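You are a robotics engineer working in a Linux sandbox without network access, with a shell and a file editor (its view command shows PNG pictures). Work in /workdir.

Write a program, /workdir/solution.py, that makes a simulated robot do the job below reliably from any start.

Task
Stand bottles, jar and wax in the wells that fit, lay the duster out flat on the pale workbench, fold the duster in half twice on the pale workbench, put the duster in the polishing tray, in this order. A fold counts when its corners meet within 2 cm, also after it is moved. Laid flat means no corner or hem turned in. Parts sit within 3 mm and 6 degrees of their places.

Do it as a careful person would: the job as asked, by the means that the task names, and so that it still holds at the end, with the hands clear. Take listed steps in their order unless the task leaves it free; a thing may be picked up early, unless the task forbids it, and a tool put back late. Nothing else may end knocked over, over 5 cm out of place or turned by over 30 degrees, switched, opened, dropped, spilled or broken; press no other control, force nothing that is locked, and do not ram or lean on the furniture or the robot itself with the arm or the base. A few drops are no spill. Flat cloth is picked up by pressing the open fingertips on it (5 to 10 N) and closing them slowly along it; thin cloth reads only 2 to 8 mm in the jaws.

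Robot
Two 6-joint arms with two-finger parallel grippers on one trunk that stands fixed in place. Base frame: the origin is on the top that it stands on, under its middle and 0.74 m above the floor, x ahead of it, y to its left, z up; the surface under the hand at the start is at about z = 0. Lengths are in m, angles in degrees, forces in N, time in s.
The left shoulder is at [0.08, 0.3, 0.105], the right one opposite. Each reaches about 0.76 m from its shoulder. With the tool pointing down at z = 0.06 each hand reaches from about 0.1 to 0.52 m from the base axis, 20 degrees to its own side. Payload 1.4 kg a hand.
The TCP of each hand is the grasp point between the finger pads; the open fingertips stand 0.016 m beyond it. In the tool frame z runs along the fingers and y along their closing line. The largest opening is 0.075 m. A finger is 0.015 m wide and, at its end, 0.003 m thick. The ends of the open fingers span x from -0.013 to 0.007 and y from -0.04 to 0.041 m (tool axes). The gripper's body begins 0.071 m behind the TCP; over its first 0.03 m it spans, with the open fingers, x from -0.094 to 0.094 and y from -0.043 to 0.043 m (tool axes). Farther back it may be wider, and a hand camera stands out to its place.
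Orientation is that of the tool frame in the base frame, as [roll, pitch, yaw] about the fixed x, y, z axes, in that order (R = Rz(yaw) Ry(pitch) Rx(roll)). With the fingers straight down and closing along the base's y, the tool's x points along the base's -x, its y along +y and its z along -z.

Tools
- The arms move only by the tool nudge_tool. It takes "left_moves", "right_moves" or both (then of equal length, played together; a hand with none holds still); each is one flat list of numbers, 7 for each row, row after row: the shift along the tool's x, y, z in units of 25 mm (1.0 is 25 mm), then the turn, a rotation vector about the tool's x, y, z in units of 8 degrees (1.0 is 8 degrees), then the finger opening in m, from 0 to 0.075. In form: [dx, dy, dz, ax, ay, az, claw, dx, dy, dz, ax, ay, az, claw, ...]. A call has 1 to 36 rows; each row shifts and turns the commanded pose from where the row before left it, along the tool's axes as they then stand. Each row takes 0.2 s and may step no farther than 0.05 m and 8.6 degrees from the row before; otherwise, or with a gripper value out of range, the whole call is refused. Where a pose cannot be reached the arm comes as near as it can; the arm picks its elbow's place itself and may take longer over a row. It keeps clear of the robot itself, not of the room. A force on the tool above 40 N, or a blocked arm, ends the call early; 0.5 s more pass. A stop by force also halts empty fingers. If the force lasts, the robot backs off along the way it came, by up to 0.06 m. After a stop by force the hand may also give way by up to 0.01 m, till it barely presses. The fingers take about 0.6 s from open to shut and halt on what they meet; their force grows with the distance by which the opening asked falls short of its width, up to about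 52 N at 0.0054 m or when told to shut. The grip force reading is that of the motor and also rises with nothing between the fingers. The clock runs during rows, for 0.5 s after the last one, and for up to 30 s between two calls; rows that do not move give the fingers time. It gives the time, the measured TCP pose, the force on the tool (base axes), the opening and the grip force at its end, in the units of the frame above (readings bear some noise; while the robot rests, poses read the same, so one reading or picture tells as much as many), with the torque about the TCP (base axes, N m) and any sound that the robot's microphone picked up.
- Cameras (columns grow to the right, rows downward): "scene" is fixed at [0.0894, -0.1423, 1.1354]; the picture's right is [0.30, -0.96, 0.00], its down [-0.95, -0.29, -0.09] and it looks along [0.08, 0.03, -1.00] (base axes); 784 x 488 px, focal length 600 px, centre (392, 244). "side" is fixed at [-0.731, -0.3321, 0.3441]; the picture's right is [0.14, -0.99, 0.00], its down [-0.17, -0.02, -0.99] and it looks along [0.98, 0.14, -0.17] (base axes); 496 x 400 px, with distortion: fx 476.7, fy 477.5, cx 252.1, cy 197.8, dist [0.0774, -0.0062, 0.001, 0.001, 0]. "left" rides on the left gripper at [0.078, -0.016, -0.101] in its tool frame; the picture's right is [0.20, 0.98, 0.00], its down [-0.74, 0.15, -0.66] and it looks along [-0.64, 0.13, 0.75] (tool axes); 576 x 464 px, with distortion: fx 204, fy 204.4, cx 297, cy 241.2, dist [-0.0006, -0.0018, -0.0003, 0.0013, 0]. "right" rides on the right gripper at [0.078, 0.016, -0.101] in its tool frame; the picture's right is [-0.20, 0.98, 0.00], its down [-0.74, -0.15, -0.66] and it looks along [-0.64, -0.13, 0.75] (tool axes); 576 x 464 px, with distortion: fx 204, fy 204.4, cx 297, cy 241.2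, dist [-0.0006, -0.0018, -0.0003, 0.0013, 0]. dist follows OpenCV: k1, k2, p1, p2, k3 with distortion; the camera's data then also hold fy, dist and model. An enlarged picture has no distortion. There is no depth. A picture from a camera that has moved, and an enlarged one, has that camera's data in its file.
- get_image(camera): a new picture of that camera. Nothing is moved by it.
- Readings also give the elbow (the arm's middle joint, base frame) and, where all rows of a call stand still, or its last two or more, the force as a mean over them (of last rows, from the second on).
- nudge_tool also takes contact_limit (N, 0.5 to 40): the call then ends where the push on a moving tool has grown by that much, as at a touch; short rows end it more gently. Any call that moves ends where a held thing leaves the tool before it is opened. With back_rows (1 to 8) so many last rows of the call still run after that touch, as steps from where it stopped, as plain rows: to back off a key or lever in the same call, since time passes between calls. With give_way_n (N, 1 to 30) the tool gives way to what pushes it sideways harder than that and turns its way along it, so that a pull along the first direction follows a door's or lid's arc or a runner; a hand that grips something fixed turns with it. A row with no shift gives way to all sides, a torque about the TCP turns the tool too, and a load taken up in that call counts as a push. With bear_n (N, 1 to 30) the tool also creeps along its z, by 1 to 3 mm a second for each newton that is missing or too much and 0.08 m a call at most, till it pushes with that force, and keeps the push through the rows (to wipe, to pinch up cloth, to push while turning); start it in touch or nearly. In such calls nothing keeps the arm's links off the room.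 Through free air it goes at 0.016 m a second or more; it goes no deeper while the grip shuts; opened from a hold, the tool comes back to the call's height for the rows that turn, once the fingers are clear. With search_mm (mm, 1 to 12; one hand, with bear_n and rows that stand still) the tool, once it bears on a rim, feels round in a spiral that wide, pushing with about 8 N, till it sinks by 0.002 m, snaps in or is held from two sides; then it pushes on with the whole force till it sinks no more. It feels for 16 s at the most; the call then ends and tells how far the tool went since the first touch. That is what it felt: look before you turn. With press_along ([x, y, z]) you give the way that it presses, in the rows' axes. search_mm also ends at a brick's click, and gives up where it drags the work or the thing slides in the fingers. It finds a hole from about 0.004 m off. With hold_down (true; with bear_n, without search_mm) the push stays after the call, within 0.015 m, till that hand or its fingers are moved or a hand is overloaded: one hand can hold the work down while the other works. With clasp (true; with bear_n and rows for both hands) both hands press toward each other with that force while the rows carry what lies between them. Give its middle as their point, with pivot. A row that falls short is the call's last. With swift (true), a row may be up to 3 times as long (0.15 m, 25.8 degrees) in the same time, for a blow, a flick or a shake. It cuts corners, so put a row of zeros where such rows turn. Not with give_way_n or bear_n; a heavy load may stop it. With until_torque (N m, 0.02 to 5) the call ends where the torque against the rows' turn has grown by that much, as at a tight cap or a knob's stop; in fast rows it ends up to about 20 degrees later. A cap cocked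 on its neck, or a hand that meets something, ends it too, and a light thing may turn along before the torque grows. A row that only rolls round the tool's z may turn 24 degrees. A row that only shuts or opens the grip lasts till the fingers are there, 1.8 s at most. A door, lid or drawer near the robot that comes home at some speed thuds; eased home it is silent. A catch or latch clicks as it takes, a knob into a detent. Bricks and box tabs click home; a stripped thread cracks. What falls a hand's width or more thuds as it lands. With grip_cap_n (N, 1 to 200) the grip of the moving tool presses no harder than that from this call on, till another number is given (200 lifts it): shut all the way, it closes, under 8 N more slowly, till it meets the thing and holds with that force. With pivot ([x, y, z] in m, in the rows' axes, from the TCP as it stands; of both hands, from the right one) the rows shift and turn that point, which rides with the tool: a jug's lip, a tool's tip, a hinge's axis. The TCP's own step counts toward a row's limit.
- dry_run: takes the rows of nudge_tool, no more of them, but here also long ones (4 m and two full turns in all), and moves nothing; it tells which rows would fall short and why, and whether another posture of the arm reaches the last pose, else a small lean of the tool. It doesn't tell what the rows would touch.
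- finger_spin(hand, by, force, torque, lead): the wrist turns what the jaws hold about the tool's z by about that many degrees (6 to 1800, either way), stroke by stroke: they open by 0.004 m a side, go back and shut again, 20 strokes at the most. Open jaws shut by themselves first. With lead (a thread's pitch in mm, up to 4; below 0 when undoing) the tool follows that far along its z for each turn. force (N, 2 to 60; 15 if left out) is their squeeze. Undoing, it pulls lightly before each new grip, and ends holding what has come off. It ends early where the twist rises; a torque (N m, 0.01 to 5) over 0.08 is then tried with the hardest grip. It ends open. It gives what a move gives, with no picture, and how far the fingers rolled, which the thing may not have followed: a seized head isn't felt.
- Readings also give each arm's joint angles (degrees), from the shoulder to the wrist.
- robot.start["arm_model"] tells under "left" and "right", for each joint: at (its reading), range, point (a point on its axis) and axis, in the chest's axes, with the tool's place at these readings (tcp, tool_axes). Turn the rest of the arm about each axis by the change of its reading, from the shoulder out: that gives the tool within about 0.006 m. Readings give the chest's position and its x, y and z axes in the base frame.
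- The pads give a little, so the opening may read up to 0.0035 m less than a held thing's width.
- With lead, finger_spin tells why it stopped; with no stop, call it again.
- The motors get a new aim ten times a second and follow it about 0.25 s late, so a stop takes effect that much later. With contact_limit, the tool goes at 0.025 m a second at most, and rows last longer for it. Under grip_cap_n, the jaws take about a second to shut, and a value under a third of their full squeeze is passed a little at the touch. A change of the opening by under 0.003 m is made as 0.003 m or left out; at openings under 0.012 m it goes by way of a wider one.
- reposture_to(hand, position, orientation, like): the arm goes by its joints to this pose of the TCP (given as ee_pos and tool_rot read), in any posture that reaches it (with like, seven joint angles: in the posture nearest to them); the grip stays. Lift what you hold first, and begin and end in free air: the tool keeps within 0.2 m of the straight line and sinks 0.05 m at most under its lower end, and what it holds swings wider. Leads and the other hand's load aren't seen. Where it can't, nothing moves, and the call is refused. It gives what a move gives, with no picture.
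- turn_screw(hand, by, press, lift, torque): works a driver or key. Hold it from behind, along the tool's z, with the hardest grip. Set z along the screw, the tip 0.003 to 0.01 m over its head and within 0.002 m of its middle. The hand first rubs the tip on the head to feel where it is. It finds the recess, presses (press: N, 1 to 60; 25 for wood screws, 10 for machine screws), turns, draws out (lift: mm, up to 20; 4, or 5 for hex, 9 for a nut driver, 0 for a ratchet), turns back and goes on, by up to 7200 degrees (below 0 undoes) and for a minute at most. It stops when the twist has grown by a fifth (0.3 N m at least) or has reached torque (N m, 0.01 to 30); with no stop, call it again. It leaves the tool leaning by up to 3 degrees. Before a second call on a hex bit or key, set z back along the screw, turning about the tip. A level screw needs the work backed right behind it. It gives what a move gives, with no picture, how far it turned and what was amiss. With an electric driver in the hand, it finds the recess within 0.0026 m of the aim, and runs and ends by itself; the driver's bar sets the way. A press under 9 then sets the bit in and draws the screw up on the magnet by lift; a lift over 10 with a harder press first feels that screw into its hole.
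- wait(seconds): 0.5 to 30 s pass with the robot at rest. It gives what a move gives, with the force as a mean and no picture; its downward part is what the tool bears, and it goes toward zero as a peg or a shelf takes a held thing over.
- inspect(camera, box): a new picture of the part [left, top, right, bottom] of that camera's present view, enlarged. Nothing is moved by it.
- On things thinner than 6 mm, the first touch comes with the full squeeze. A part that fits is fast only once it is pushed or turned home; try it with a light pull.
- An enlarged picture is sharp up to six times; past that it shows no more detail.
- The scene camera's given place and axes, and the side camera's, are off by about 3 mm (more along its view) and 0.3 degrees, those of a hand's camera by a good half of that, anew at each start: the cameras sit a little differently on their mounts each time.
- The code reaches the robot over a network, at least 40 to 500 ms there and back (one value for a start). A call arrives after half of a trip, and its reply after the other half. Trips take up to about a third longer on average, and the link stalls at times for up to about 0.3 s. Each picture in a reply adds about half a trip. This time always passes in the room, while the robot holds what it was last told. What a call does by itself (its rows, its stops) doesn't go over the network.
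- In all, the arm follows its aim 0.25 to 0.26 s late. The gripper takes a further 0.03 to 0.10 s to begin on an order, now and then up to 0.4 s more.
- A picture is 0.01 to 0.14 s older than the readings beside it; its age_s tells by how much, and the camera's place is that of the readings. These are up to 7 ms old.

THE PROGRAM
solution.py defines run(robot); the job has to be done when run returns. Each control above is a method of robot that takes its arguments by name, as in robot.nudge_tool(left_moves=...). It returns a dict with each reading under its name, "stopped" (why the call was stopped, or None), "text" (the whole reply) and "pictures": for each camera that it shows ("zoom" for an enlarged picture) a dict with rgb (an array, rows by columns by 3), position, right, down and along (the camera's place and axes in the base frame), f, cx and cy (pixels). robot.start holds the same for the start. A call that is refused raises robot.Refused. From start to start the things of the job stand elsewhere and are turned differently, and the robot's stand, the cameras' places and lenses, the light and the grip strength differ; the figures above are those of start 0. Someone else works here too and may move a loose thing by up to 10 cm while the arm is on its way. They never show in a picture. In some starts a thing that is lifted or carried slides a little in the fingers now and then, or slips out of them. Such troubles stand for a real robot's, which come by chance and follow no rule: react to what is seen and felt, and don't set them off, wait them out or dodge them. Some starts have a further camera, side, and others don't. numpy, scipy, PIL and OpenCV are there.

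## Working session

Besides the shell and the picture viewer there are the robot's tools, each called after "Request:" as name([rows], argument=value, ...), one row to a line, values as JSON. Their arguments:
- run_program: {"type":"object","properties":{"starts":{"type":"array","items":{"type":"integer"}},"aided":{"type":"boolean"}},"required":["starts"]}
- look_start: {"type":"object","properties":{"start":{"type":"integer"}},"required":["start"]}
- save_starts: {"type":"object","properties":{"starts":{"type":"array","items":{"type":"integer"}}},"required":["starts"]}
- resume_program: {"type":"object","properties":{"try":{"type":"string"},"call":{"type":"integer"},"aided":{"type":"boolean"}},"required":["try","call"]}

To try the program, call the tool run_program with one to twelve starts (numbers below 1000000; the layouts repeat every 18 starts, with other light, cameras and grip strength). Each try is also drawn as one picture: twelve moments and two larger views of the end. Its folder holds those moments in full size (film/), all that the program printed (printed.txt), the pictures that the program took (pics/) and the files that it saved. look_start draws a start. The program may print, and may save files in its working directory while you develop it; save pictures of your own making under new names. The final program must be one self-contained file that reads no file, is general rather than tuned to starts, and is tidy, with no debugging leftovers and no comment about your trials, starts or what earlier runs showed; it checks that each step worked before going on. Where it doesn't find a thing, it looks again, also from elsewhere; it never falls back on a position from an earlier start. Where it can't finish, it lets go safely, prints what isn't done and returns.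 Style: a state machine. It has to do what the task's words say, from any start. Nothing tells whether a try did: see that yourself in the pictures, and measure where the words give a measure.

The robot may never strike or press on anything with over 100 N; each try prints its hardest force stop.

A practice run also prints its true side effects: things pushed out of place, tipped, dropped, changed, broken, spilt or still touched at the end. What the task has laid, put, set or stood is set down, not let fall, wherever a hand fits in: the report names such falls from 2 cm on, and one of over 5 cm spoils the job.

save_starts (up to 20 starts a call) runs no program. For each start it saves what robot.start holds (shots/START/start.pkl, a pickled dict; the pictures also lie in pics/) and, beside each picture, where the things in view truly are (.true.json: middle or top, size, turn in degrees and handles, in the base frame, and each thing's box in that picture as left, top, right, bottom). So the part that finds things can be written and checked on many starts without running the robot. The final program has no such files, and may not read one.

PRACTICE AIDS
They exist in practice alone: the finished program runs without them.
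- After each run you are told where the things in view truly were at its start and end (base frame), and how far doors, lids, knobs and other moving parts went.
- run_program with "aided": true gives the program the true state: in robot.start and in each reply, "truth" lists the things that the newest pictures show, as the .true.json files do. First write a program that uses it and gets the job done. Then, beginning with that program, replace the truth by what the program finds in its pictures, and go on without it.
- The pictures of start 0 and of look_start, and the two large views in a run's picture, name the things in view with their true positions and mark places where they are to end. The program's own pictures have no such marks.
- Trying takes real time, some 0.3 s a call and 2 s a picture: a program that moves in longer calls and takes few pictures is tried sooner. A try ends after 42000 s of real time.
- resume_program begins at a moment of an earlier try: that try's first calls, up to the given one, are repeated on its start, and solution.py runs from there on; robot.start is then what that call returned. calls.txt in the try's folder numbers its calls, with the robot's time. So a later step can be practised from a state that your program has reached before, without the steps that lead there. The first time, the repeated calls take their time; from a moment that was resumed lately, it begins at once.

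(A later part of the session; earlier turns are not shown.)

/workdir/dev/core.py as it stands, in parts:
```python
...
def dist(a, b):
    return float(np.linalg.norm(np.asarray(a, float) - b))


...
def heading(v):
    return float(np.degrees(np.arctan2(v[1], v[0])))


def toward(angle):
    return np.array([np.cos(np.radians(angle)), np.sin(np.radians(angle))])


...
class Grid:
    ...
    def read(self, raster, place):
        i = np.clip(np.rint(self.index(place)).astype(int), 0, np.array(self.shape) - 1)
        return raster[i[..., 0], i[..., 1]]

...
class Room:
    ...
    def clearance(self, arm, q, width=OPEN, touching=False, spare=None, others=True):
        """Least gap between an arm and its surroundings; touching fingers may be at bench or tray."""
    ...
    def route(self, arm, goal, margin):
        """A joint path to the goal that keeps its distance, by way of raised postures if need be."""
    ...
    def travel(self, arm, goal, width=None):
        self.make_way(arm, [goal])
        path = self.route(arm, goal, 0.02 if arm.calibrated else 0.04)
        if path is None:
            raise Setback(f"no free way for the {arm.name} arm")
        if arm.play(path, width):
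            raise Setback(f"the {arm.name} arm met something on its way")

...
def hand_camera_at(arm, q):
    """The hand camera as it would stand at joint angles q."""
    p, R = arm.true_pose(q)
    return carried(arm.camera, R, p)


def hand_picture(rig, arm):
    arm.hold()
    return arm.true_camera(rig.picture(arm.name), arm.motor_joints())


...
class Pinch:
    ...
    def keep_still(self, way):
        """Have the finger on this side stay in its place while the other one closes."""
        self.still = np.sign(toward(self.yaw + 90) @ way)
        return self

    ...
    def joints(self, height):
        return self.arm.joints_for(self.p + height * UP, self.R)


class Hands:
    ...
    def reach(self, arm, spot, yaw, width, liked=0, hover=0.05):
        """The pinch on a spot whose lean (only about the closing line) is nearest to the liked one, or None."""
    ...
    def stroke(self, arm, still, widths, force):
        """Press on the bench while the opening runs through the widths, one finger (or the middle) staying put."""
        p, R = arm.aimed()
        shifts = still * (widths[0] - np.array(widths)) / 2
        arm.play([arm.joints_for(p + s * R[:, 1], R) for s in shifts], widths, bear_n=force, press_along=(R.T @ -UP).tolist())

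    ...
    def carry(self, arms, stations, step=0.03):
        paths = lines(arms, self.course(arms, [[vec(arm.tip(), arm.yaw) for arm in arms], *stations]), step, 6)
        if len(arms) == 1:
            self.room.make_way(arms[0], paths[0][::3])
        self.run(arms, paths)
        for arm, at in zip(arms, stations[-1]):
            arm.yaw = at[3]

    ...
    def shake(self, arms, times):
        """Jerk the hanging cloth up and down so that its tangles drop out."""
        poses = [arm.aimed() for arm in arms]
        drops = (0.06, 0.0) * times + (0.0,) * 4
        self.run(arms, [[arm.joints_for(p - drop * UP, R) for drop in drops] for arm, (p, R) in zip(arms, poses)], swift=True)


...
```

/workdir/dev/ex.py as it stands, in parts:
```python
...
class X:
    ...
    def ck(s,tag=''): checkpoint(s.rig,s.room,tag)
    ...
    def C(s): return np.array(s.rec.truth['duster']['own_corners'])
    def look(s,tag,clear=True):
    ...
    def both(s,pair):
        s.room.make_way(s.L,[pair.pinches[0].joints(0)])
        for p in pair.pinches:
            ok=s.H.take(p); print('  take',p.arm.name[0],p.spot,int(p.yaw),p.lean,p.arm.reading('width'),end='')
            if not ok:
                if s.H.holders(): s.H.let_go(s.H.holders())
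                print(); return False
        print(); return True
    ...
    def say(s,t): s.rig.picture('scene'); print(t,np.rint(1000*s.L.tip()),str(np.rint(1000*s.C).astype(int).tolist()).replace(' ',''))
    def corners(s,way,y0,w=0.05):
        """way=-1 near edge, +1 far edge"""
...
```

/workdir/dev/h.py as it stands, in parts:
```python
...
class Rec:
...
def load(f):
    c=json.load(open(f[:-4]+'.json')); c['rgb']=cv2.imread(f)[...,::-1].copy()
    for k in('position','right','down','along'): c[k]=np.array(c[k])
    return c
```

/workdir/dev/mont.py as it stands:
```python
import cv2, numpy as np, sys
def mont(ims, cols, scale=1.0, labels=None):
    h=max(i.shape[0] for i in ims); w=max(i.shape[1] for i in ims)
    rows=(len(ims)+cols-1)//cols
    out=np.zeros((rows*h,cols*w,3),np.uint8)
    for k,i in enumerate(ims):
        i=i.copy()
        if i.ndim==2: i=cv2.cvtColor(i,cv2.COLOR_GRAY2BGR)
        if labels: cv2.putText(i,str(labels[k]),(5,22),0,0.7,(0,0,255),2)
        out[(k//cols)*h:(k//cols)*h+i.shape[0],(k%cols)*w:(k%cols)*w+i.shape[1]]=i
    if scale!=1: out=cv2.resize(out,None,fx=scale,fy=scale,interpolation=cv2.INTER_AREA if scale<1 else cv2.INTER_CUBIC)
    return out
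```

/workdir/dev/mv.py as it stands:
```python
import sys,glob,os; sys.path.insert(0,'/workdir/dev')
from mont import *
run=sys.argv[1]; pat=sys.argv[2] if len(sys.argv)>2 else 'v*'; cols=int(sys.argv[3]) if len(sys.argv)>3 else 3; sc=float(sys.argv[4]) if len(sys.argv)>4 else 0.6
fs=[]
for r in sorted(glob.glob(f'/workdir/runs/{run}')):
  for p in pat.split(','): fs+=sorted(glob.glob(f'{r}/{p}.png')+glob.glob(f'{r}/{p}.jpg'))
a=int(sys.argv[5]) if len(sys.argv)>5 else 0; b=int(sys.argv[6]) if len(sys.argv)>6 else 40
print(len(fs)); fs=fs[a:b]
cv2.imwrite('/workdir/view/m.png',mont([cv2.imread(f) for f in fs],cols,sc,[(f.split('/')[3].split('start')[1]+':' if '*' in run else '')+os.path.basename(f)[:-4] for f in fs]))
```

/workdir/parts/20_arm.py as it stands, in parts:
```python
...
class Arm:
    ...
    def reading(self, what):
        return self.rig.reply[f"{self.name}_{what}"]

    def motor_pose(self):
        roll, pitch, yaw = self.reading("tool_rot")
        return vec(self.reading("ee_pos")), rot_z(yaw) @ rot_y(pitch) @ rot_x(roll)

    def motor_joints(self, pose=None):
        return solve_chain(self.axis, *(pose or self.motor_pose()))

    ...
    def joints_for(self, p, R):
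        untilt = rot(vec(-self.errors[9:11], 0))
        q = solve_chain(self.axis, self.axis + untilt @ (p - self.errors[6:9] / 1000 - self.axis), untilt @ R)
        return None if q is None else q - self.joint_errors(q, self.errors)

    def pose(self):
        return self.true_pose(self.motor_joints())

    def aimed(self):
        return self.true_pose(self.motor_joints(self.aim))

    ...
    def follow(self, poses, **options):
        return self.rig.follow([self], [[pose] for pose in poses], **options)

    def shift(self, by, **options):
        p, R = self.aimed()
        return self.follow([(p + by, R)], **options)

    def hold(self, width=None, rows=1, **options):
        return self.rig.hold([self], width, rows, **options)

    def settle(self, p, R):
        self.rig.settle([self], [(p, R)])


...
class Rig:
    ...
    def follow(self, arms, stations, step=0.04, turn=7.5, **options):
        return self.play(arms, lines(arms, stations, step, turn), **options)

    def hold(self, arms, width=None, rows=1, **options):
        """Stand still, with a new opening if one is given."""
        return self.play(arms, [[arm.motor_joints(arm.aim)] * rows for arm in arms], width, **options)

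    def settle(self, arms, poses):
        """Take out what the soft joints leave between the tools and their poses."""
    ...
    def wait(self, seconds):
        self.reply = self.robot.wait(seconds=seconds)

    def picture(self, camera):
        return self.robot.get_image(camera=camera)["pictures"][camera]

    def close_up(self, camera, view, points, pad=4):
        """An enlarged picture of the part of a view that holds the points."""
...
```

Request:
resume_program(try="047_start9", call=732, aided=true)

```text
start 9: the program crashed; ended at 1436 s after 72 calls; force stops 0; side effects: pk cloth is still touched; picture: runs/049_start9/film.png
truly, at the start (base frame, m): polishing tray middle [0.243, -0.012, 0.014], turned 29.0 degrees; shellac bottle middle [0.284, 0.028, 0.054], turned 29.0 degrees; oil bottle middle [0.244, -0.119, 0.046], turned 29.0 degrees; pumice jar middle [0.323, -0.065, 0.034], turned 29.0 degrees; wax stick middle [0.201, -0.029, 0.044], turned 29.0 degrees; duster middle [0.294, 0.571, 0.017], its own corners [[0.241, 0.458, 0.001], [0.215, 0.587, 0.001], [0.411, 0.645, 0.001], [0.406, 0.59, 0.001]], 27% lying open; pale workbench top [0.16, 0.345, 0.0], turned -90.0 degrees; polishing tray top [0.26, -0.043, 0.006], turned 29.0 degrees
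truly, at the end (base frame, m): polishing tray middle [0.274, -0.292, 0.014], turned 89.0 degrees; shellac bottle middle [0.259, -0.237, 0.054], turned 89.0 degrees; oil bottle middle [0.368, -0.343, 0.046], turned 89.0 degrees; pumice jar middle [0.359, -0.248, 0.034], turned 89.0 degrees; wax stick middle [0.268, -0.337, 0.044], turned 89.0 degrees; duster middle [0.324, 0.041, 0.007], its own corners [[0.155, -0.103, 0.001], [0.202, 0.167, 0.008], [0.384, 0.198, 0.001], [0.438, -0.098, 0.01]], 67% lying open; pale workbench top [0.16, 0.345, 0.0], turned -90.0 degrees; polishing tray top [0.31, -0.292, 0.006], turned 89.0 degrees
733 0 [[138,-123,14],[153,201,13],[505,194,3],[443,-133,1]] 0.94 0.93 
  take l [0.189 0.189] -93 0 0.0019  take r [ 0.168 -0.111] 86 0 0.0019
[array([-2.,  1.]), array([-1., -1.])]
750 p [[168,-131,1],[193,205,4],[502,193,3],[443,-133,1]] 0.89 0.72 
hang [426. 177. 442.] [[423,-123,419],[417,188,419],[480,197,150],[413,-128,176]]
CK 753  t=1323
764 flat-90 [[125,-130,5],[129,185,8],[483,206,4],[429,-111,8]] 0.91 0.89 
CK 764  t=1351
  take l [0.146 0.153] 0 0 0.0019  take r [ 0.144 -0.094] 0 0 0.0019
[array([ 1., -0.]), array([ 1., -1.])]
781 p [[123,-84,1],[129,143,3],[470,213,3],[431,-109,8]] 0.84 0.67 
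hang [425. 132. 445.] [[424,-62,428],[425,128,420],[356,180,152],[414,-106,173]]
CK 784  t=1387
795 flat0 [[164,-104,1],[177,168,3],[390,198,1],[438,-99,10]] 0.66 0.64 
CK 795  t=1414
  take l [0.211 0.136] -48 0 0.0022   !804 right hand out of reach, approached as far as the arm can: row 6 (row 6: the arm would meet the other arm; short by 0.036 m and 6.0 degrees)
Traceback (most recent call last):
  File "solution.py", line 7, in run
    if not x.both(pair): x.look('fail'); continue
           ~~~~~~^^^^^^
  File "/workdir/dev/ex.py", line 34, in both
    ok=s.H.take(p); print('  take',p.arm.name[0],p.spot,int(p.yaw),p.lean,p.arm.reading('width'),end='')
  File "/workdir/dev/core.py", line 1102, in take
    self.room.travel(arm, pinch.joints(hover), pinch.width)
    ~~~~~~~~~~~~~~~~^^^^^^^^^^^^^^^^^^^^^^^^^^^^^^^^^^^^^^^
  File "/workdir/dev/core.py", line 741, in travel
    raise Setback(f"the {arm.name} arm met something on its way")
core.Setback: the right arm met something on its way
```

```bash
cd /workdir && python3 dev/mv.py 049_start9 'o*' 3 0.9
```

```text
5
```

View /workdir/view/m.png

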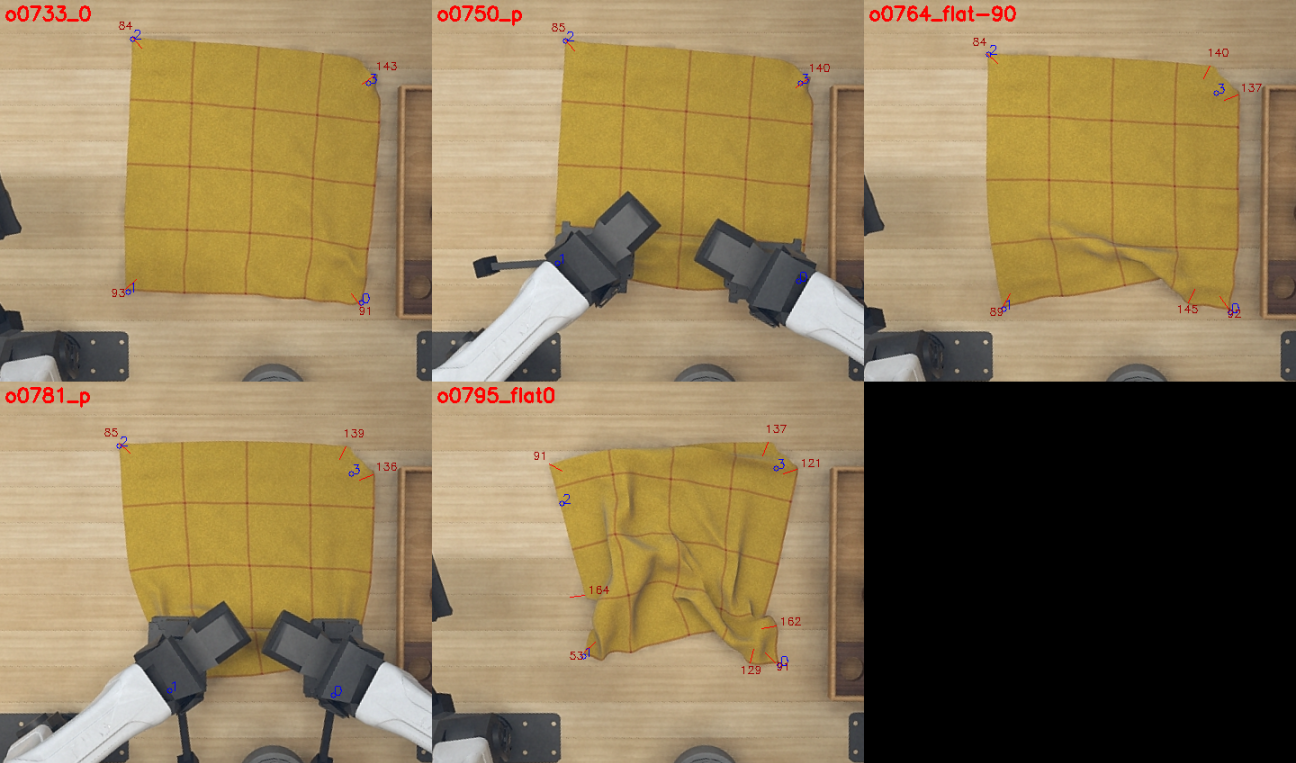

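```bash
cd /workdir && cat > solution.py <<'E'
import sys; sys.path.insert(0,'/workdir/dev')
from ex import *
def run(robot):
    x=X(robot,'047_start9',732); H=x.H; x.show=0; x.look('0')
    pair=x.corners(-1,-90); x.both(pair); x.ck()
    def see():
        for a in x.A: x.rig.picture(a.name)
        c=hand_picture(x.rig,x.R); cam=hand_camera_at(x.R,x.R.motor_joints())
        x.rig.close_up('right',cam,x.C[3]+0.06*np.array(list(itertools.product((-1,1),repeat=3))))
    H.carry(x.A,[*pair.lift,pair.at(0.43,0.44)]); x.say('hang'); x.rig.wait(3); x.say('3s'); see(); x.ck()
    H.shake(x.A,2); x.say('shaken'); x.rig.wait(3); x.say('3s'); x.rig.wait(20); x.say('20s'); see()
E
```

```text
(no output)
```

Request:
resume_program(try="047_start9", call=732, aided=true)

```text
start 9: the program ran to its end; ended at 1357 s after 38 calls; force stops 0; side effects: pk cloth is still touched; picture: runs/050_start9/film.png
truly, at the start (base frame, m): polishing tray middle [0.243, -0.012, 0.014], turned 29.0 degrees; shellac bottle middle [0.284, 0.028, 0.054], turned 29.0 degrees; oil bottle middle [0.244, -0.119, 0.046], turned 29.0 degrees; pumice jar middle [0.323, -0.065, 0.034], turned 29.0 degrees; wax stick middle [0.201, -0.029, 0.044], turned 29.0 degrees; duster middle [0.294, 0.571, 0.017], its own corners [[0.241, 0.458, 0.001], [0.215, 0.587, 0.001], [0.411, 0.645, 0.001], [0.406, 0.59, 0.001]], 27% lying open; pale workbench top [0.16, 0.345, 0.0], turned -90.0 degrees; polishing tray top [0.26, -0.043, 0.006], turned 29.0 degrees
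truly, at the end (base frame, m): polishing tray middle [0.274, -0.292, 0.014], turned 89.0 degrees; shellac bottle middle [0.259, -0.237, 0.054], turned 89.0 degrees; oil bottle middle [0.368, -0.343, 0.046], turned 89.0 degrees; pumice jar middle [0.359, -0.248, 0.034], turned 89.0 degrees; wax stick middle [0.268, -0.337, 0.044], turned 89.0 degrees; duster middle [0.425, 0.026, 0.32], its own corners [[0.42, -0.125, 0.423], [0.418, 0.187, 0.418], [0.483, 0.191, 0.149], [0.41, -0.133, 0.18]], 15% lying open; pale workbench top [0.16, 0.345, 0.0], turned -90.0 degrees; polishing tray top [0.31, -0.292, 0.006], turned 89.0 degrees
733 0 [[138,-123,14],[153,201,13],[505,194,3],[443,-133,1]] 0.94 0.93 
  take l [0.189 0.188] -93 0 0.0019  take r [ 0.169 -0.111] 86 0 0.0019
CK 750  t=1315
hang [424. 177. 439.] [[420,-125,419],[415,187,415],[481,195,147],[420,-131,174]]
3s [424. 177. 439.] [[420,-125,419],[415,187,415],[481,193,146],[411,-131,175]]
CK 759  t=1327
shaken [426. 176. 442.] [[420,-125,423],[418,187,418],[483,191,149],[411,-133,180]]
3s [426. 176. 442.] [[420,-125,423],[418,187,418],[483,191,149],[410,-133,180]]
20s [426. 176. 442.] [[420,-125,423],[418,187,418],[483,191,149],[410,-133,180]]
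```

```bash
cd /workdir && python3 dev/mv.py 050_start9 'v*left,v*right,v*rightz' 4 0.7
```

```text
8
```

View /workdir/view/m.png

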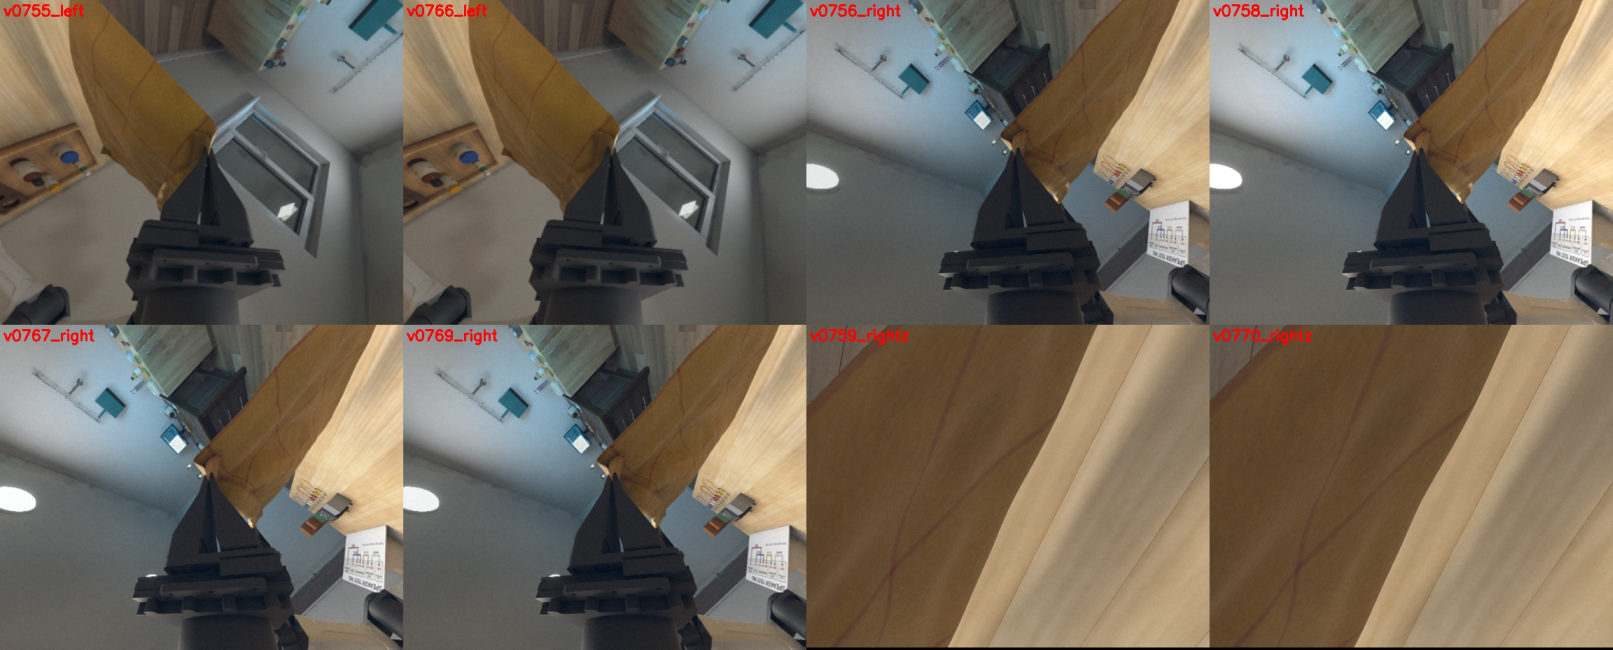

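```bash
cd /workdir && cat >> dev/ex.py <<'E'
    def iron(s,a,spot,way,w=0.075,force=5):
        yaw=heading(way)-90
        best=None
        for y in (yaw,yaw+180):
            p=s.H.reach(a,spot,y,0.0); q=p and s.H.reach(a,spot+way*w/2,y,w,p.lean)
            if q and q.lean==p.lean and (best is None or abs(p.lean)<abs(best.lean)): best=p
        p=best.keep_still(-way)
        s.room.travel(a,p.joints(0.05),0.0); a.follow([(p.p+0.025*UP,p.R)],step=0.02); a.settle(p.p+0.025*UP,p.R); a.follow([(p.p+0.005*UP,p.R)],step=0.008)
        s.H.stroke(a,p.still,[0.0]*8+list(np.arange(0.013,w,0.004))+[w]*2,force)
        print('iron',a.name,int(p.yaw),p.lean,np.rint(1000*(a.tip()-vec(spot+way*w/2,0))),a.reading('width'))
        a.shift(0.04*UP,step=0.015)
E
cat > solution.py <<'E'
import sys; sys.path.insert(0,'/workdir/dev')
from ex import *
def run(robot):
    x=X(robot,'040_start9',649); H=x.H; x.show=0; x.look('0')
    x.iron(x.L,vec(0.195,0.175),toward(180)); x.look('L')
    x.iron(x.R,vec(0.2,-0.11),toward(180)); x.look('R'); x.ck()
    x.iron(x.L,vec(0.195,0.04),toward(180)); x.look('M'); x.ck()
E
```

```text
(no output)
```

Request:
resume_program(try="040_start9", call=649, aided=true)

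```text
start 9: the program ran to its end; ended at 1204 s after 29 calls; force stops 0; side effects: pk cloth is still touched; picture: runs/051_start9/film.png
truly, at the start (base frame, m): polishing tray middle [0.243, -0.012, 0.014], turned 29.0 degrees; shellac bottle middle [0.284, 0.028, 0.054], turned 29.0 degrees; oil bottle middle [0.244, -0.119, 0.046], turned 29.0 degrees; pumice jar middle [0.323, -0.065, 0.034], turned 29.0 degrees; wax stick middle [0.201, -0.029, 0.044], turned 29.0 degrees; duster middle [0.294, 0.571, 0.017], its own corners [[0.241, 0.458, 0.001], [0.215, 0.587, 0.001], [0.411, 0.645, 0.001], [0.406, 0.59, 0.001]], 27% lying open; pale workbench top [0.16, 0.345, 0.0], turned -90.0 degrees; polishing tray top [0.26, -0.043, 0.006], turned 29.0 degrees
truly, at the end (base frame, m): polishing tray middle [0.274, -0.292, 0.014], turned 89.0 degrees; shellac bottle middle [0.259, -0.237, 0.054], turned 89.0 degrees; oil bottle middle [0.368, -0.343, 0.046], turned 89.0 degrees; pumice jar middle [0.359, -0.248, 0.034], turned 89.0 degrees; wax stick middle [0.268, -0.337, 0.044], turned 89.0 degrees; duster middle [0.17, 0.036, 0.003], its own corners [[0.069, -0.151, 0.011], [0.08, 0.192, 0.002], [0.326, 0.211, 0.009], [0.344, -0.111, 0.001]], 78% lying open; pale workbench top [0.16, 0.345, 0.0], turned -90.0 degrees; polishing tray top [0.31, -0.292, 0.006], turned 89.0 degrees
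650 0 [[173,-140,2],[168,199,2],[435,208,8],[426,-144,1]] 0.82 0.80 
iron left 270 0 [6. 3. 1.] 0.073
659 L [[176,-142,9],[101,195,2],[360,251,9],[424,-94,1]] 0.84 0.81 
iron right 90 0 [ 4. -4. -1.] 0.073
669 R [[112,-144,16],[102,195,2],[362,221,10],[377,-128,1]] 0.83 0.81 
CK 669  t=1185
iron left 270 0 [6. 2. 2.] 0.0749
678 M [[69,-151,11],[80,192,2],[326,211,9],[344,-111,1]] 0.78 0.75 
CK 678  t=1204
```

```bash
cd /workdir && python3 dev/mv.py 051_start9 'o*' 4 0.9
```

```text
4
```

View /workdir/view/m.png

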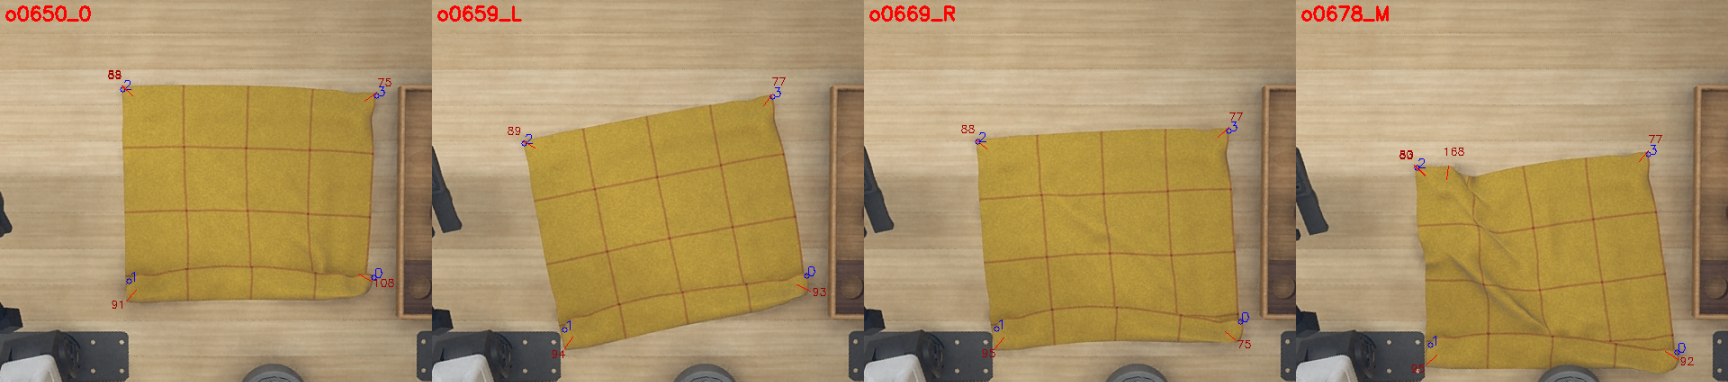

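```bash
cd /workdir && cat >> dev/ex.py <<'E'
    def down(s,p,w):
        a=p.arm; s.room.travel(a,p.joints(0.05),w); a.follow([(p.p+0.025*UP,p.R)],step=0.02); a.settle(p.p+0.025*UP,p.R); a.follow([(p.p+0.005*UP,p.R)],step=0.008)
    def pin(s,a,spot,yaw,force=12,w=0.06):
        p=s.H.reach(a,spot,yaw,w); s.down(p,w); a.hold(rows=8,bear_n=force,press_along=(p.R.T@-UP).tolist(),hold_down=True); a.holding=True
    def unpin(s,a): a.holding=False; a.aim=a.motor_pose(); a.shift(0.04*UP,step=0.015)
    def sweep(s,a,start,end,yaw,w=0.0,force=1.5):
        for lean in (0,-9,9,-18,18,27,36):
            p=s.H.reach(a,start,yaw,w,lean); q=s.H.reach(a,end,yaw,w,lean)
            if p and q and p.lean==q.lean: break
        else: print('no sweep',p,q); return
        s.down(p,w); press=dict(bear_n=force,press_along=(p.R.T@-UP).tolist())
        a.hold(rows=5,**press); z0=a.tip()[2]; p0,R0=a.aimed()
        a.follow([(p0+vec(end-start,0),R0)],step=0.005,**press)
        print('sweep',a.name,p.lean,round(z0,4),np.rint(1000*(a.tip()-vec(end,0))),a.reading('contact_force'))
        a.shift(0.04*UP,step=0.015)
E
cat > solution.py <<'E'
import sys; sys.path.insert(0,'/workdir/dev')
from ex import *
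def run(robot):
    x=X(robot,'040_start9',649); H=x.H; x.show=0; x.look('0')
    x.pin(x.R,vec(0.37,0.09),45)
    x.sweep(x.L,vec(0.21,0.16),vec(0.09,0.17),-90); x.say('a')
    x.unpin(x.R); x.look('L'); x.ck()
    x.pin(x.L,vec(0.37,-0.02),-45)
    x.sweep(x.R,vec(0.21,-0.09),vec(0.09,-0.1),0,0.04); x.say('b')
    x.unpin(x.L); x.look('R'); x.ck()
E
```

```text
(no output)
```

Request:
resume_program(try="040_start9", call=649, aided=true)

```text
start 9: the program ran to its end; ended at 1180 s after 23 calls; force stops 0; side effects: none; picture: runs/052_start9/film.png
truly, at the start (base frame, m): polishing tray middle [0.243, -0.012, 0.014], turned 29.0 degrees; shellac bottle middle [0.284, 0.028, 0.054], turned 29.0 degrees; oil bottle middle [0.244, -0.119, 0.046], turned 29.0 degrees; pumice jar middle [0.323, -0.065, 0.034], turned 29.0 degrees; wax stick middle [0.201, -0.029, 0.044], turned 29.0 degrees; duster middle [0.294, 0.571, 0.017], its own corners [[0.241, 0.458, 0.001], [0.215, 0.587, 0.001], [0.411, 0.645, 0.001], [0.406, 0.59, 0.001]], 27% lying open; pale workbench top [0.16, 0.345, 0.0], turned -90.0 degrees; polishing tray top [0.26, -0.043, 0.006], turned 29.0 degrees
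truly, at the end (base frame, m): polishing tray middle [0.274, -0.292, 0.014], turned 89.0 degrees; shellac bottle middle [0.259, -0.237, 0.054], turned 89.0 degrees; oil bottle middle [0.368, -0.343, 0.046], turned 89.0 degrees; pumice jar middle [0.359, -0.248, 0.034], turned 89.0 degrees; wax stick middle [0.268, -0.337, 0.044], turned 89.0 degrees; duster middle [0.268, 0.033, 0.003], its own corners [[0.173, -0.14, 0.002], [0.168, 0.199, 0.002], [0.435, 0.208, 0.008], [0.426, -0.144, 0.001]], 82% lying open; pale workbench top [0.16, 0.345, 0.0], turned -90.0 degrees; polishing tray top [0.31, -0.292, 0.006], turned 89.0 degrees
650 0 [[173,-140,2],[168,199,2],[435,208,8],[426,-144,1]] 0.82 0.80 
no sweep <core.Pinch object at 0x7fa38adfcdd0> None
a [291. 340. 194.] [[173,-140,2],[168,199,2],[435,208,8],[425,-144,1]]
661 L [[173,-140,2],[168,199,2],[435,208,8],[426,-144,1]] 0.82 0.80 
CK 661  t=1164
no sweep <core.Pinch object at 0x7fa38adfcf80> <core.Pinch object at 0x7fa38adfcef0>
b [369. -19.   1.] [[173,-140,2],[168,199,2],[435,208,8],[426,-144,1]]
672 R [[173,-140,2],[168,199,2],[435,208,8],[426,-144,1]] 0.82 0.80 
CK 672  t=1180
```

```bash
cd /workdir && python3 dev/mv.py 052_start9 'o*' 4 0.9
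```

```text
3
```

```bash
cd /workdir && python3 - <<'E'
p='/workdir/dev/ex.py'; s=open(p).read()
s=s.replace('''        for lean in (0,-9,9,-18,18,27,36):
            p=s.H.reach(a,start,yaw,w,lean); q=s.H.reach(a,end,yaw,w,lean)
''','''        for yaw,lean in itertools.product([yaw+d for d in (0,15,-15,30,-30,45,-45)],(0,-9,9,-18,18,-27,27,36)):
            p=s.H.reach(a,start,yaw,w,lean); q=s.H.reach(a,end,yaw,w,lean)
''').replace("print('sweep',a.name,p.lean","print('sweep',a.name,p.yaw,p.lean")
open(p,'w').write(s)
E
sed -i 's/vec(0.09,0.17)/vec(0.10,0.16)/; s/vec(0.09,-0.1)/vec(0.10,-0.11)/; s/vec(0.21,-0.09)/vec(0.21,-0.11)/' solution.py
```

```text
(no output)
```

Request:
resume_program(try="040_start9", call=649, aided=true)

```text
start 9: the program crashed; ended at 1158 s after 6 calls; force stops 0; side effects: pk cloth is still touched; picture: runs/053_start9/film.png
truly, at the start (base frame, m): polishing tray middle [0.243, -0.012, 0.014], turned 29.0 degrees; shellac bottle middle [0.284, 0.028, 0.054], turned 29.0 degrees; oil bottle middle [0.244, -0.119, 0.046], turned 29.0 degrees; pumice jar middle [0.323, -0.065, 0.034], turned 29.0 degrees; wax stick middle [0.201, -0.029, 0.044], turned 29.0 degrees; duster middle [0.294, 0.571, 0.017], its own corners [[0.241, 0.458, 0.001], [0.215, 0.587, 0.001], [0.411, 0.645, 0.001], [0.406, 0.59, 0.001]], 27% lying open; pale workbench top [0.16, 0.345, 0.0], turned -90.0 degrees; polishing tray top [0.26, -0.043, 0.006], turned 29.0 degrees
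truly, at the end (base frame, m): polishing tray middle [0.274, -0.292, 0.014], turned 89.0 degrees; shellac bottle middle [0.259, -0.237, 0.054], turned 89.0 degrees; oil bottle middle [0.368, -0.343, 0.046], turned 89.0 degrees; pumice jar middle [0.359, -0.248, 0.034], turned 89.0 degrees; wax stick middle [0.268, -0.337, 0.044], turned 89.0 degrees; duster middle [0.268, 0.033, 0.003], its own corners [[0.173, -0.14, 0.002], [0.168, 0.199, 0.002], [0.435, 0.208, 0.009], [0.425, -0.144, 0.001]], 82% lying open; pale workbench top [0.16, 0.345, 0.0], turned -90.0 degrees; polishing tray top [0.31, -0.292, 0.006], turned 89.0 degrees
650 0 [[173,-140,2],[168,199,2],[435,208,8],[426,-144,1]] 0.82 0.80 
Traceback (most recent call last):
  File "solution.py", line 6, in run
    x.sweep(x.L,vec(0.21,0.16),vec(0.10,0.16),-90); x.say('a')
    ~~~~~~~^^^^^^^^^^^^^^^^^^^^^^^^^^^^^^^^^^^^^^^
  File "/workdir/dev/ex.py", line 87, in sweep
    s.down(p,w); press=dict(bear_n=force,press_along=(p.R.T@-UP).tolist())
    ~~~~~~^^^^^
  File "/workdir/dev/ex.py", line 78, in down
    a=p.arm; s.room.travel(a,p.joints(0.05),w); a.follow([(p.p+0.025*UP,p.R)],step=0.02); a.settle(p.p+0.025*UP,p.R); a.follow([(p.p+0.005*UP,p.R)],step=0.008)
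             ~~~~~~~~~~~~~^^^^^^^^^^^^^^^^^^^^
  File "/workdir/dev/core.py", line 739, in travel
    raise Setback(f"no free way for the {arm.name} arm")
core.Setback: no free way for the left arm
```

```bash
cd /workdir && python3 dev/mv.py 053_start9 'o*' 4 0.9
```

```text
1
```

```bash
cd /workdir && cat > dev/off.py <<'E'
from ex import *
import ex
from scipy.spatial.transform import Rotation as Ro
class Fake:
    """ideal kinematic stand-in for the robot; pictures are a fixed saved one"""
    Refused=RuntimeError
    def __init__(s,rig,pic,truth):
        s.start=dict(rig.reply); s.rep=dict(rig.reply); s.pic=pic; s.truth=truth; s.pose={a.name:a.aim for a in rig.arms}
    def nudge_tool(s,**k):
        s.rep=dict(s.rep,stopped=None,text='',truth=None)
        for n in('left','right'):
            p,R=s.pose[n]
            for r in np.reshape(k.get(n+'_moves',[]),(-1,7)):
                lim=3 if k.get('swift') else 1
                assert np.linalg.norm(r[:3])*.025<=.05*lim and np.linalg.norm(r[3:6])*8<=8.6*lim and 0<=r[6]<=.075,r
                p=p+R@r[:3]*.025; R=R@rot(r[3:6]*8); s.rep[n+'_width']=max(r[6],0.0019)
            s.pose[n]=p,R; s.rep[n+'_ee_pos']=p; s.rep[n+'_tool_rot']=Ro.from_matrix(R).as_euler('xyz',degrees=True)
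        return s.rep
    def wait(s,**k): return s.rep
    def get_image(s,camera,**k): return {'pictures':{camera:s.pic},'truth':s.pic.get('truth')}
    def inspect(s,**k): return {'pictures':{'zoom':s.pic},'truth':s.pic.get('truth')}
def fake_restore(robot,run,n):
    rig,obj,n,tr=pickle.load(open(f'/workdir/runs/{run}/ck{n:04d}.pkl','rb'))
    fs=sorted(glob.glob(f'/workdir/runs/{run}/v*_scenez.png'),key=lambda f:abs(int(os.path.basename(f)[1:5])-n))
    rig.robot=Rec(Fake(rig,load(fs[0]) if fs else rig.scene,tr),n,save=False); rig.robot.truth=tr; return rig,obj
ex.restore=fake_restore
def offline(run,n):
    os.makedirs('/tmp/off',exist_ok=True); os.chdir('/tmp/off'); return X(None,run,n)
if __name__=='__main__':
    os.makedirs('/tmp/off',exist_ok=True); os.chdir('/tmp/off')
    g={}; exec(open('/workdir/solution.py').read(),g); g['run'](None)
E
sed -i 's/x.pin(x.R,vec(0.37,0.09),45)/x.pin(x.R,vec(0.39,0.03),75)/; s/x.pin(x.L,vec(0.37,-0.02),-45)/x.pin(x.L,vec(0.39,0.02),-75)/' solution.py; python3 dev/off.py
```

```text
650 0 [[173,-140,2],[168,199,2],[435,208,8],[426,-144,1]] 0.82 0.80 Traceback (most recent call last):
  File "/workdir/dev/off.py", line 31, in <module>
    g={}; exec(open('/workdir/solution.py').read(),g); g['run'](None)
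                                                       ~~~~~~~~^^^^^^
  File "<string>", line 6, in run
  File "/workdir/dev/ex.py", line 87, in sweep
    s.down(p,w); press=dict(bear_n=force,press_along=(p.R.T@-UP).tolist())
    ~~~~~~^^^^^
  File "/workdir/dev/ex.py", line 78, in down
    a=p.arm; s.room.travel(a,p.joints(0.05),w); a.follow([(p.p+0.025*UP,p.R)],step=0.02); a.settle(p.p+0.025*UP,p.R); a.follow([(p.p+0.005*UP,p.R)],step=0.008)
             ~~~~~~~~~~~~~^^^^^^^^^^^^^^^^^^^^
  File "/workdir/dev/core.py", line 739, in travel
    raise Setback(f"no free way for the {arm.name} arm")
core.Setback: no free way for the left arm
```

```bash
cd /workdir && cat > /tmp/t.py <<'E'
import sys; sys.path.insert(0,'/workdir/dev')
from off import *
x=offline('040_start9',649)
x.pin(x.R,vec(0.39,0.03),75)
for yaw in (-90,-75,-60,-45,-30,0,30,60,90):
    out=[]
    for at in (vec(.21,.16),vec(.1,.16)):
        p=x.H.reach(x.L,at,yaw,0.0)
        out.append(p and (p.lean,np.rint(p.joints(.05)).tolist(),round(x.room.clearance(x.L,p.joints(.05),0),3),bool(x.room.route(x.L,p.joints(.05),.02))))
    print(yaw,out)
print(x.L.motor_joints(x.L.aim),x.room.clearance(x.L,x.L.motor_joints(x.L.aim)))
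E
python3 /tmp/t.py
```

```text
-90 [(0, [-52.0, -7.0, 124.0, 62.0, 0.0, 40.0], 0.023, False), (-9, [-81.0, -9.0, 127.0, 69.0, -1.0, 11.0], 0.019, True)]
-75 [(0, [-50.0, -6.0, 123.0, 62.0, 0.0, 27.0], 0.016, True), (-9, [-76.0, -8.0, 127.0, 69.0, 1.0, 1.0], 0.032, True)]
-60 [(0, [-47.0, -5.0, 122.0, 62.0, 0.0, 15.0], 0.007, True), (-3, [-72.0, -15.0, 130.0, 66.0, 1.0, -10.0], 0.026, True)]
-45 [(3, [-45.0, -8.0, 124.0, 60.0, 0.0, 2.0], 0.007, True), (0, [-70.0, -19.0, 133.0, 65.0, 0.0, -23.0], 0.035, True)]
-30 [(3, [-43.0, -8.0, 124.0, 60.0, -0.0, -11.0], 0.005, True), (0, [-67.0, -20.0, 134.0, 65.0, 0.0, -35.0], 0.046, True)]
0 [(0, [-38.0, -7.0, 124.0, 62.0, 0.0, -36.0], 0.004, True), (0, [-62.0, -24.0, 136.0, 67.0, 0.0, -60.0], 0.046, True)]
30 [(0, [-34.0, -10.0, 127.0, 63.0, 0.0, -62.0], 0.023, True), (0, [-60.0, -30.0, 139.0, 70.0, 0.0, -88.0], 0.042, True)]
60 [(0, [-33.0, -15.0, 131.0, 64.0, 0.0, -91.0], 0.044, True), (-9, [-50.0, -40.0, 145.0, 71.0, 9.0, -108.0], 0.011, True)]
90 [(-18, [-18.0, -27.0, 143.0, 58.0, 17.0, -107.0], 0.05, True), None]
[ 10. -25. 105.  70.   0.   0.] 0.08455934720860324
```

```bash
cd /workdir && cat > solution.py <<'E'
import sys; sys.path.insert(0,'/workdir/dev')
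from ex import *
def run(robot):
    x=X(robot,'040_start9',649); H=x.H; x.show=0; x.look('0')
    x.pin(x.R,vec(0.40,-0.06),75)
    x.sweep(x.L,vec(0.20,0.14),vec(0.10,0.18),-75); x.say('a')
    x.unpin(x.R); x.look('L'); x.ck()
    x.pin(x.L,vec(0.40,0.12),-75)
    x.sweep(x.R,vec(0.21,-0.08),vec(0.11,-0.12),15,0.04); x.say('b')
    x.unpin(x.L); x.look('R'); x.ck()
E
python3 dev/off.py
```

```text
650 0 [[173,-140,2],[168,199,2],[435,208,8],[426,-144,1]] 0.82 0.80 
sweep left -75 -18 0.005 [-0.  0.  5.] [1.1, 0.9, 1.2]
a [100. 180.  45.] [[173,-140,2],[168,199,2],[435,208,8],[426,-144,1]]
665 L [[173,-140,2],[168,199,2],[435,208,8],[426,-144,1]] 0.82 0.80 
CK 665  t=1149
sweep right 15 0 0.005 [-0. -0.  5.] [0.2, -0.2, -1.6]
b [400. 120.   5.] [[173,-140,2],[168,199,2],[435,208,8],[426,-144,1]]
680 R [[173,-140,2],[168,199,2],[435,208,8],[426,-144,1]] 0.82 0.80 
CK 680  t=1149
```

Request:
resume_program(try="040_start9", call=649, aided=true)

```text
start 9: the program ran to its end; ended at 1213 s after 38 calls; force stops 0; side effects: none; picture: runs/054_start9/film.png
truly, at the start (base frame, m): polishing tray middle [0.243, -0.012, 0.014], turned 29.0 degrees; shellac bottle middle [0.284, 0.028, 0.054], turned 29.0 degrees; oil bottle middle [0.244, -0.119, 0.046], turned 29.0 degrees; pumice jar middle [0.323, -0.065, 0.034], turned 29.0 degrees; wax stick middle [0.201, -0.029, 0.044], turned 29.0 degrees; duster middle [0.294, 0.571, 0.017], its own corners [[0.241, 0.458, 0.001], [0.215, 0.587, 0.001], [0.411, 0.645, 0.001], [0.406, 0.59, 0.001]], 27% lying open; pale workbench top [0.16, 0.345, 0.0], turned -90.0 degrees; polishing tray top [0.26, -0.043, 0.006], turned 29.0 degrees
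truly, at the end (base frame, m): polishing tray middle [0.274, -0.292, 0.014], turned 89.0 degrees; shellac bottle middle [0.259, -0.237, 0.054], turned 89.0 degrees; oil bottle middle [0.368, -0.343, 0.046], turned 89.0 degrees; pumice jar middle [0.359, -0.248, 0.034], turned 89.0 degrees; wax stick middle [0.268, -0.337, 0.044], turned 89.0 degrees; duster middle [0.227, 0.022, 0.002], its own corners [[0.101, -0.14, 0.014], [0.113, 0.178, 0.003], [0.391, 0.197, 0.009], [0.385, -0.156, 0.001]], 84% lying open; pale workbench top [0.16, 0.345, 0.0], turned -90.0 degrees; polishing tray top [0.31, -0.292, 0.006], turned 89.0 degrees
650 0 [[173,-140,2],[168,199,2],[435,208,8],[426,-144,1]] 0.82 0.80 
sweep left -75 -18 0.0026 [ 7. -0.  3.] [3.5, -3.5, 2.5]
a [102. 180.  41.] [[185,-127,5],[112,178,5],[390,197,12],[425,-145,1]]
669 L [[185,-127,5],[112,178,5],[390,197,12],[426,-143,1]] 0.76 0.74 
CK 669  t=1182
sweep right 15 0 0.0043 [ 3.  3. -1.] [3.2, 3.2, 5.3]
b [399. 121.  -0.] [[101,-140,14],[113,178,3],[391,197,9],[385,-156,1]]
687 R [[101,-140,14],[113,178,3],[391,197,9],[385,-156,1]] 0.84 0.82 
CK 687  t=1213
```

```bash
cd /workdir && python3 dev/mv.py 054_start9 'o*' 4 0.9
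```

```text
3
```

View /workdir/view/m.png

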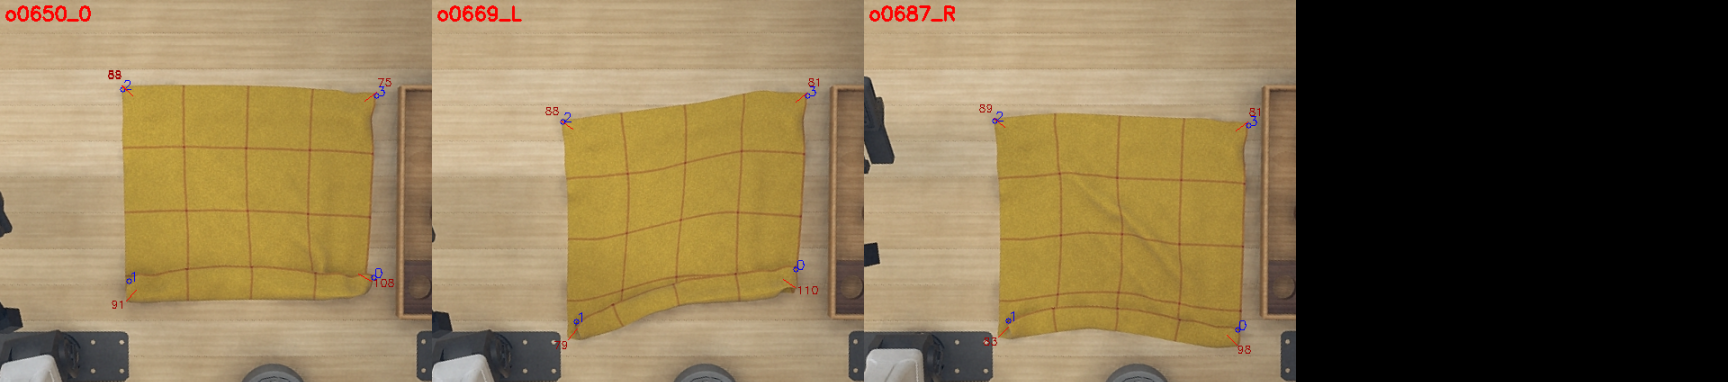

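```bash
cd /workdir && cat > solution.py <<'E'
import sys; sys.path.insert(0,'/workdir/dev')
from ex import *
def run(robot):
    x=X(robot,'050_start9',759); H=x.H; x.show=0
    span=dist(x.L.tip(),x.R.tip()); at=lambda a,z: bar(vec(a,0.03),z,span,(-90,90))
    H.carry(x.A,[at(0.45,0.46)]); x.say('hang')
    def whip(seq,name):
        poses=[a.aimed() for a in x.A]
        try: H.run(x.A,[[a.joints_for(p+vec(d[0],0,d[1]),R) for d in seq+[(0,0)]*6] for a,(p,R) in zip(x.A,poses)],swift=True)
        except Setback as e: print(e)
        x.rig.wait(2); x.say(name)
    whip([(0,-0.13),(0,0)]*4,'vert13')
    whip([(0.05,0),(-0.05,0)]*5,'hor10 2.5Hz')
    whip([(0.07,0),(-0.07,0)]*5,'hor14 2.5Hz')
    whip([(0.07,0),(0.07,0),(-0.07,0),(-0.07,0)]*3,'hor14 1.25Hz')
    whip([(0.07,0.0),(-0.05,-0.07),(0,0)]*4,'circ')
    x.ck()
    H.carry(x.A,[at(0.58,0.36)]); H.carry(x.A,[at(*s) for s in((0.46,0.28),(0.38,0.21),(0.21,0.04),(0.18,0.015))],0.045)
    x.look('laid',False)
    H.carry(x.A,[at(0.3,0.15),at(0.45,0.34),at(0.62,0.32),at(0.63,0.2)]); x.say('over')
    H.carry(x.A,[at(*s) for s in((0.5,0.1),(0.4,0.06),(0.21,0.04),(0.18,0.015))],0.03)
    x.look('edge',False); x.ck()
E
python3 dev/off.py | tail -3
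```

```text
over [630. 176. 200.] [[138,-123,14],[153,201,13],[505,194,3],[443,-133,1]]
779 edge [[138,-123,14],[153,201,13],[505,194,3],[443,-133,1]] 0.94 0.93 
CK 779  t=1327
```

Request:
resume_program(try="050_start9", call=759, aided=true)

```text
start 9: the program ran to its end; ended at 1369 s after 20 calls; force stops 0; side effects: pk cloth is still touched; picture: runs/055_start9/film.png
truly, at the start (base frame, m): polishing tray middle [0.243, -0.012, 0.014], turned 29.0 degrees; shellac bottle middle [0.284, 0.028, 0.054], turned 29.0 degrees; oil bottle middle [0.244, -0.119, 0.046], turned 29.0 degrees; pumice jar middle [0.323, -0.065, 0.034], turned 29.0 degrees; wax stick middle [0.201, -0.029, 0.044], turned 29.0 degrees; duster middle [0.294, 0.571, 0.017], its own corners [[0.241, 0.458, 0.001], [0.215, 0.587, 0.001], [0.411, 0.645, 0.001], [0.406, 0.59, 0.001]], 27% lying open; pale workbench top [0.16, 0.345, 0.0], turned -90.0 degrees; polishing tray top [0.26, -0.043, 0.006], turned 29.0 degrees
truly, at the end (base frame, m): polishing tray middle [0.274, -0.292, 0.014], turned 89.0 degrees; shellac bottle middle [0.259, -0.237, 0.054], turned 89.0 degrees; oil bottle middle [0.368, -0.343, 0.046], turned 89.0 degrees; pumice jar middle [0.359, -0.248, 0.034], turned 89.0 degrees; wax stick middle [0.268, -0.337, 0.044], turned 89.0 degrees; duster middle [0.318, 0.031, 0.004], its own corners [[0.166, -0.132, 0.004], [0.169, 0.186, 0.002], [0.486, 0.213, 0.003], [0.484, -0.14, 0.001]], 85% lying open; pale workbench top [0.16, 0.345, 0.0], turned -90.0 degrees; polishing tray top [0.31, -0.292, 0.006], turned 89.0 degrees
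hang [443. 178. 461.] [[440,-125,440],[437,188,437],[515,193,172],[441,-131,197]]
vert13 [442. 174. 465.] [[442,-128,440],[438,185,441],[498,195,174],[430,-130,197]]
a pose on the way is out of reach
hor10 2.5Hz [442. 174. 465.] [[442,-128,440],[438,185,441],[498,195,174],[429,-130,198]]
a pose on the way is out of reach
hor14 2.5Hz [442. 174. 465.] [[442,-128,440],[438,185,441],[498,195,174],[429,-130,198]]
a pose on the way is out of reach
hor14 1.25Hz [442. 174. 465.] [[442,-128,440],[438,185,441],[498,194,174],[429,-130,198]]
a pose on the way is out of reach
circ [442. 174. 465.] [[442,-127,440],[438,185,441],[498,194,174],[429,-130,198]]
CK 772  t=1348
775 laid [[165,-132,7],[168,186,2],[485,209,3],[439,-112,9]] 0.82 0.76 
over [633. 171. 212.] [[624,-127,191],[620,181,189],[687,197,-86],[628,-121,-60]]
779 edge [[166,-132,4],[169,186,2],[486,213,3],[484,-140,1]] 0.85 0.77 
CK 779  t=1369
```

```bash
cd /workdir && python3 dev/mv.py 055_start9 'o*' 4 0.9
```

```text
2
```

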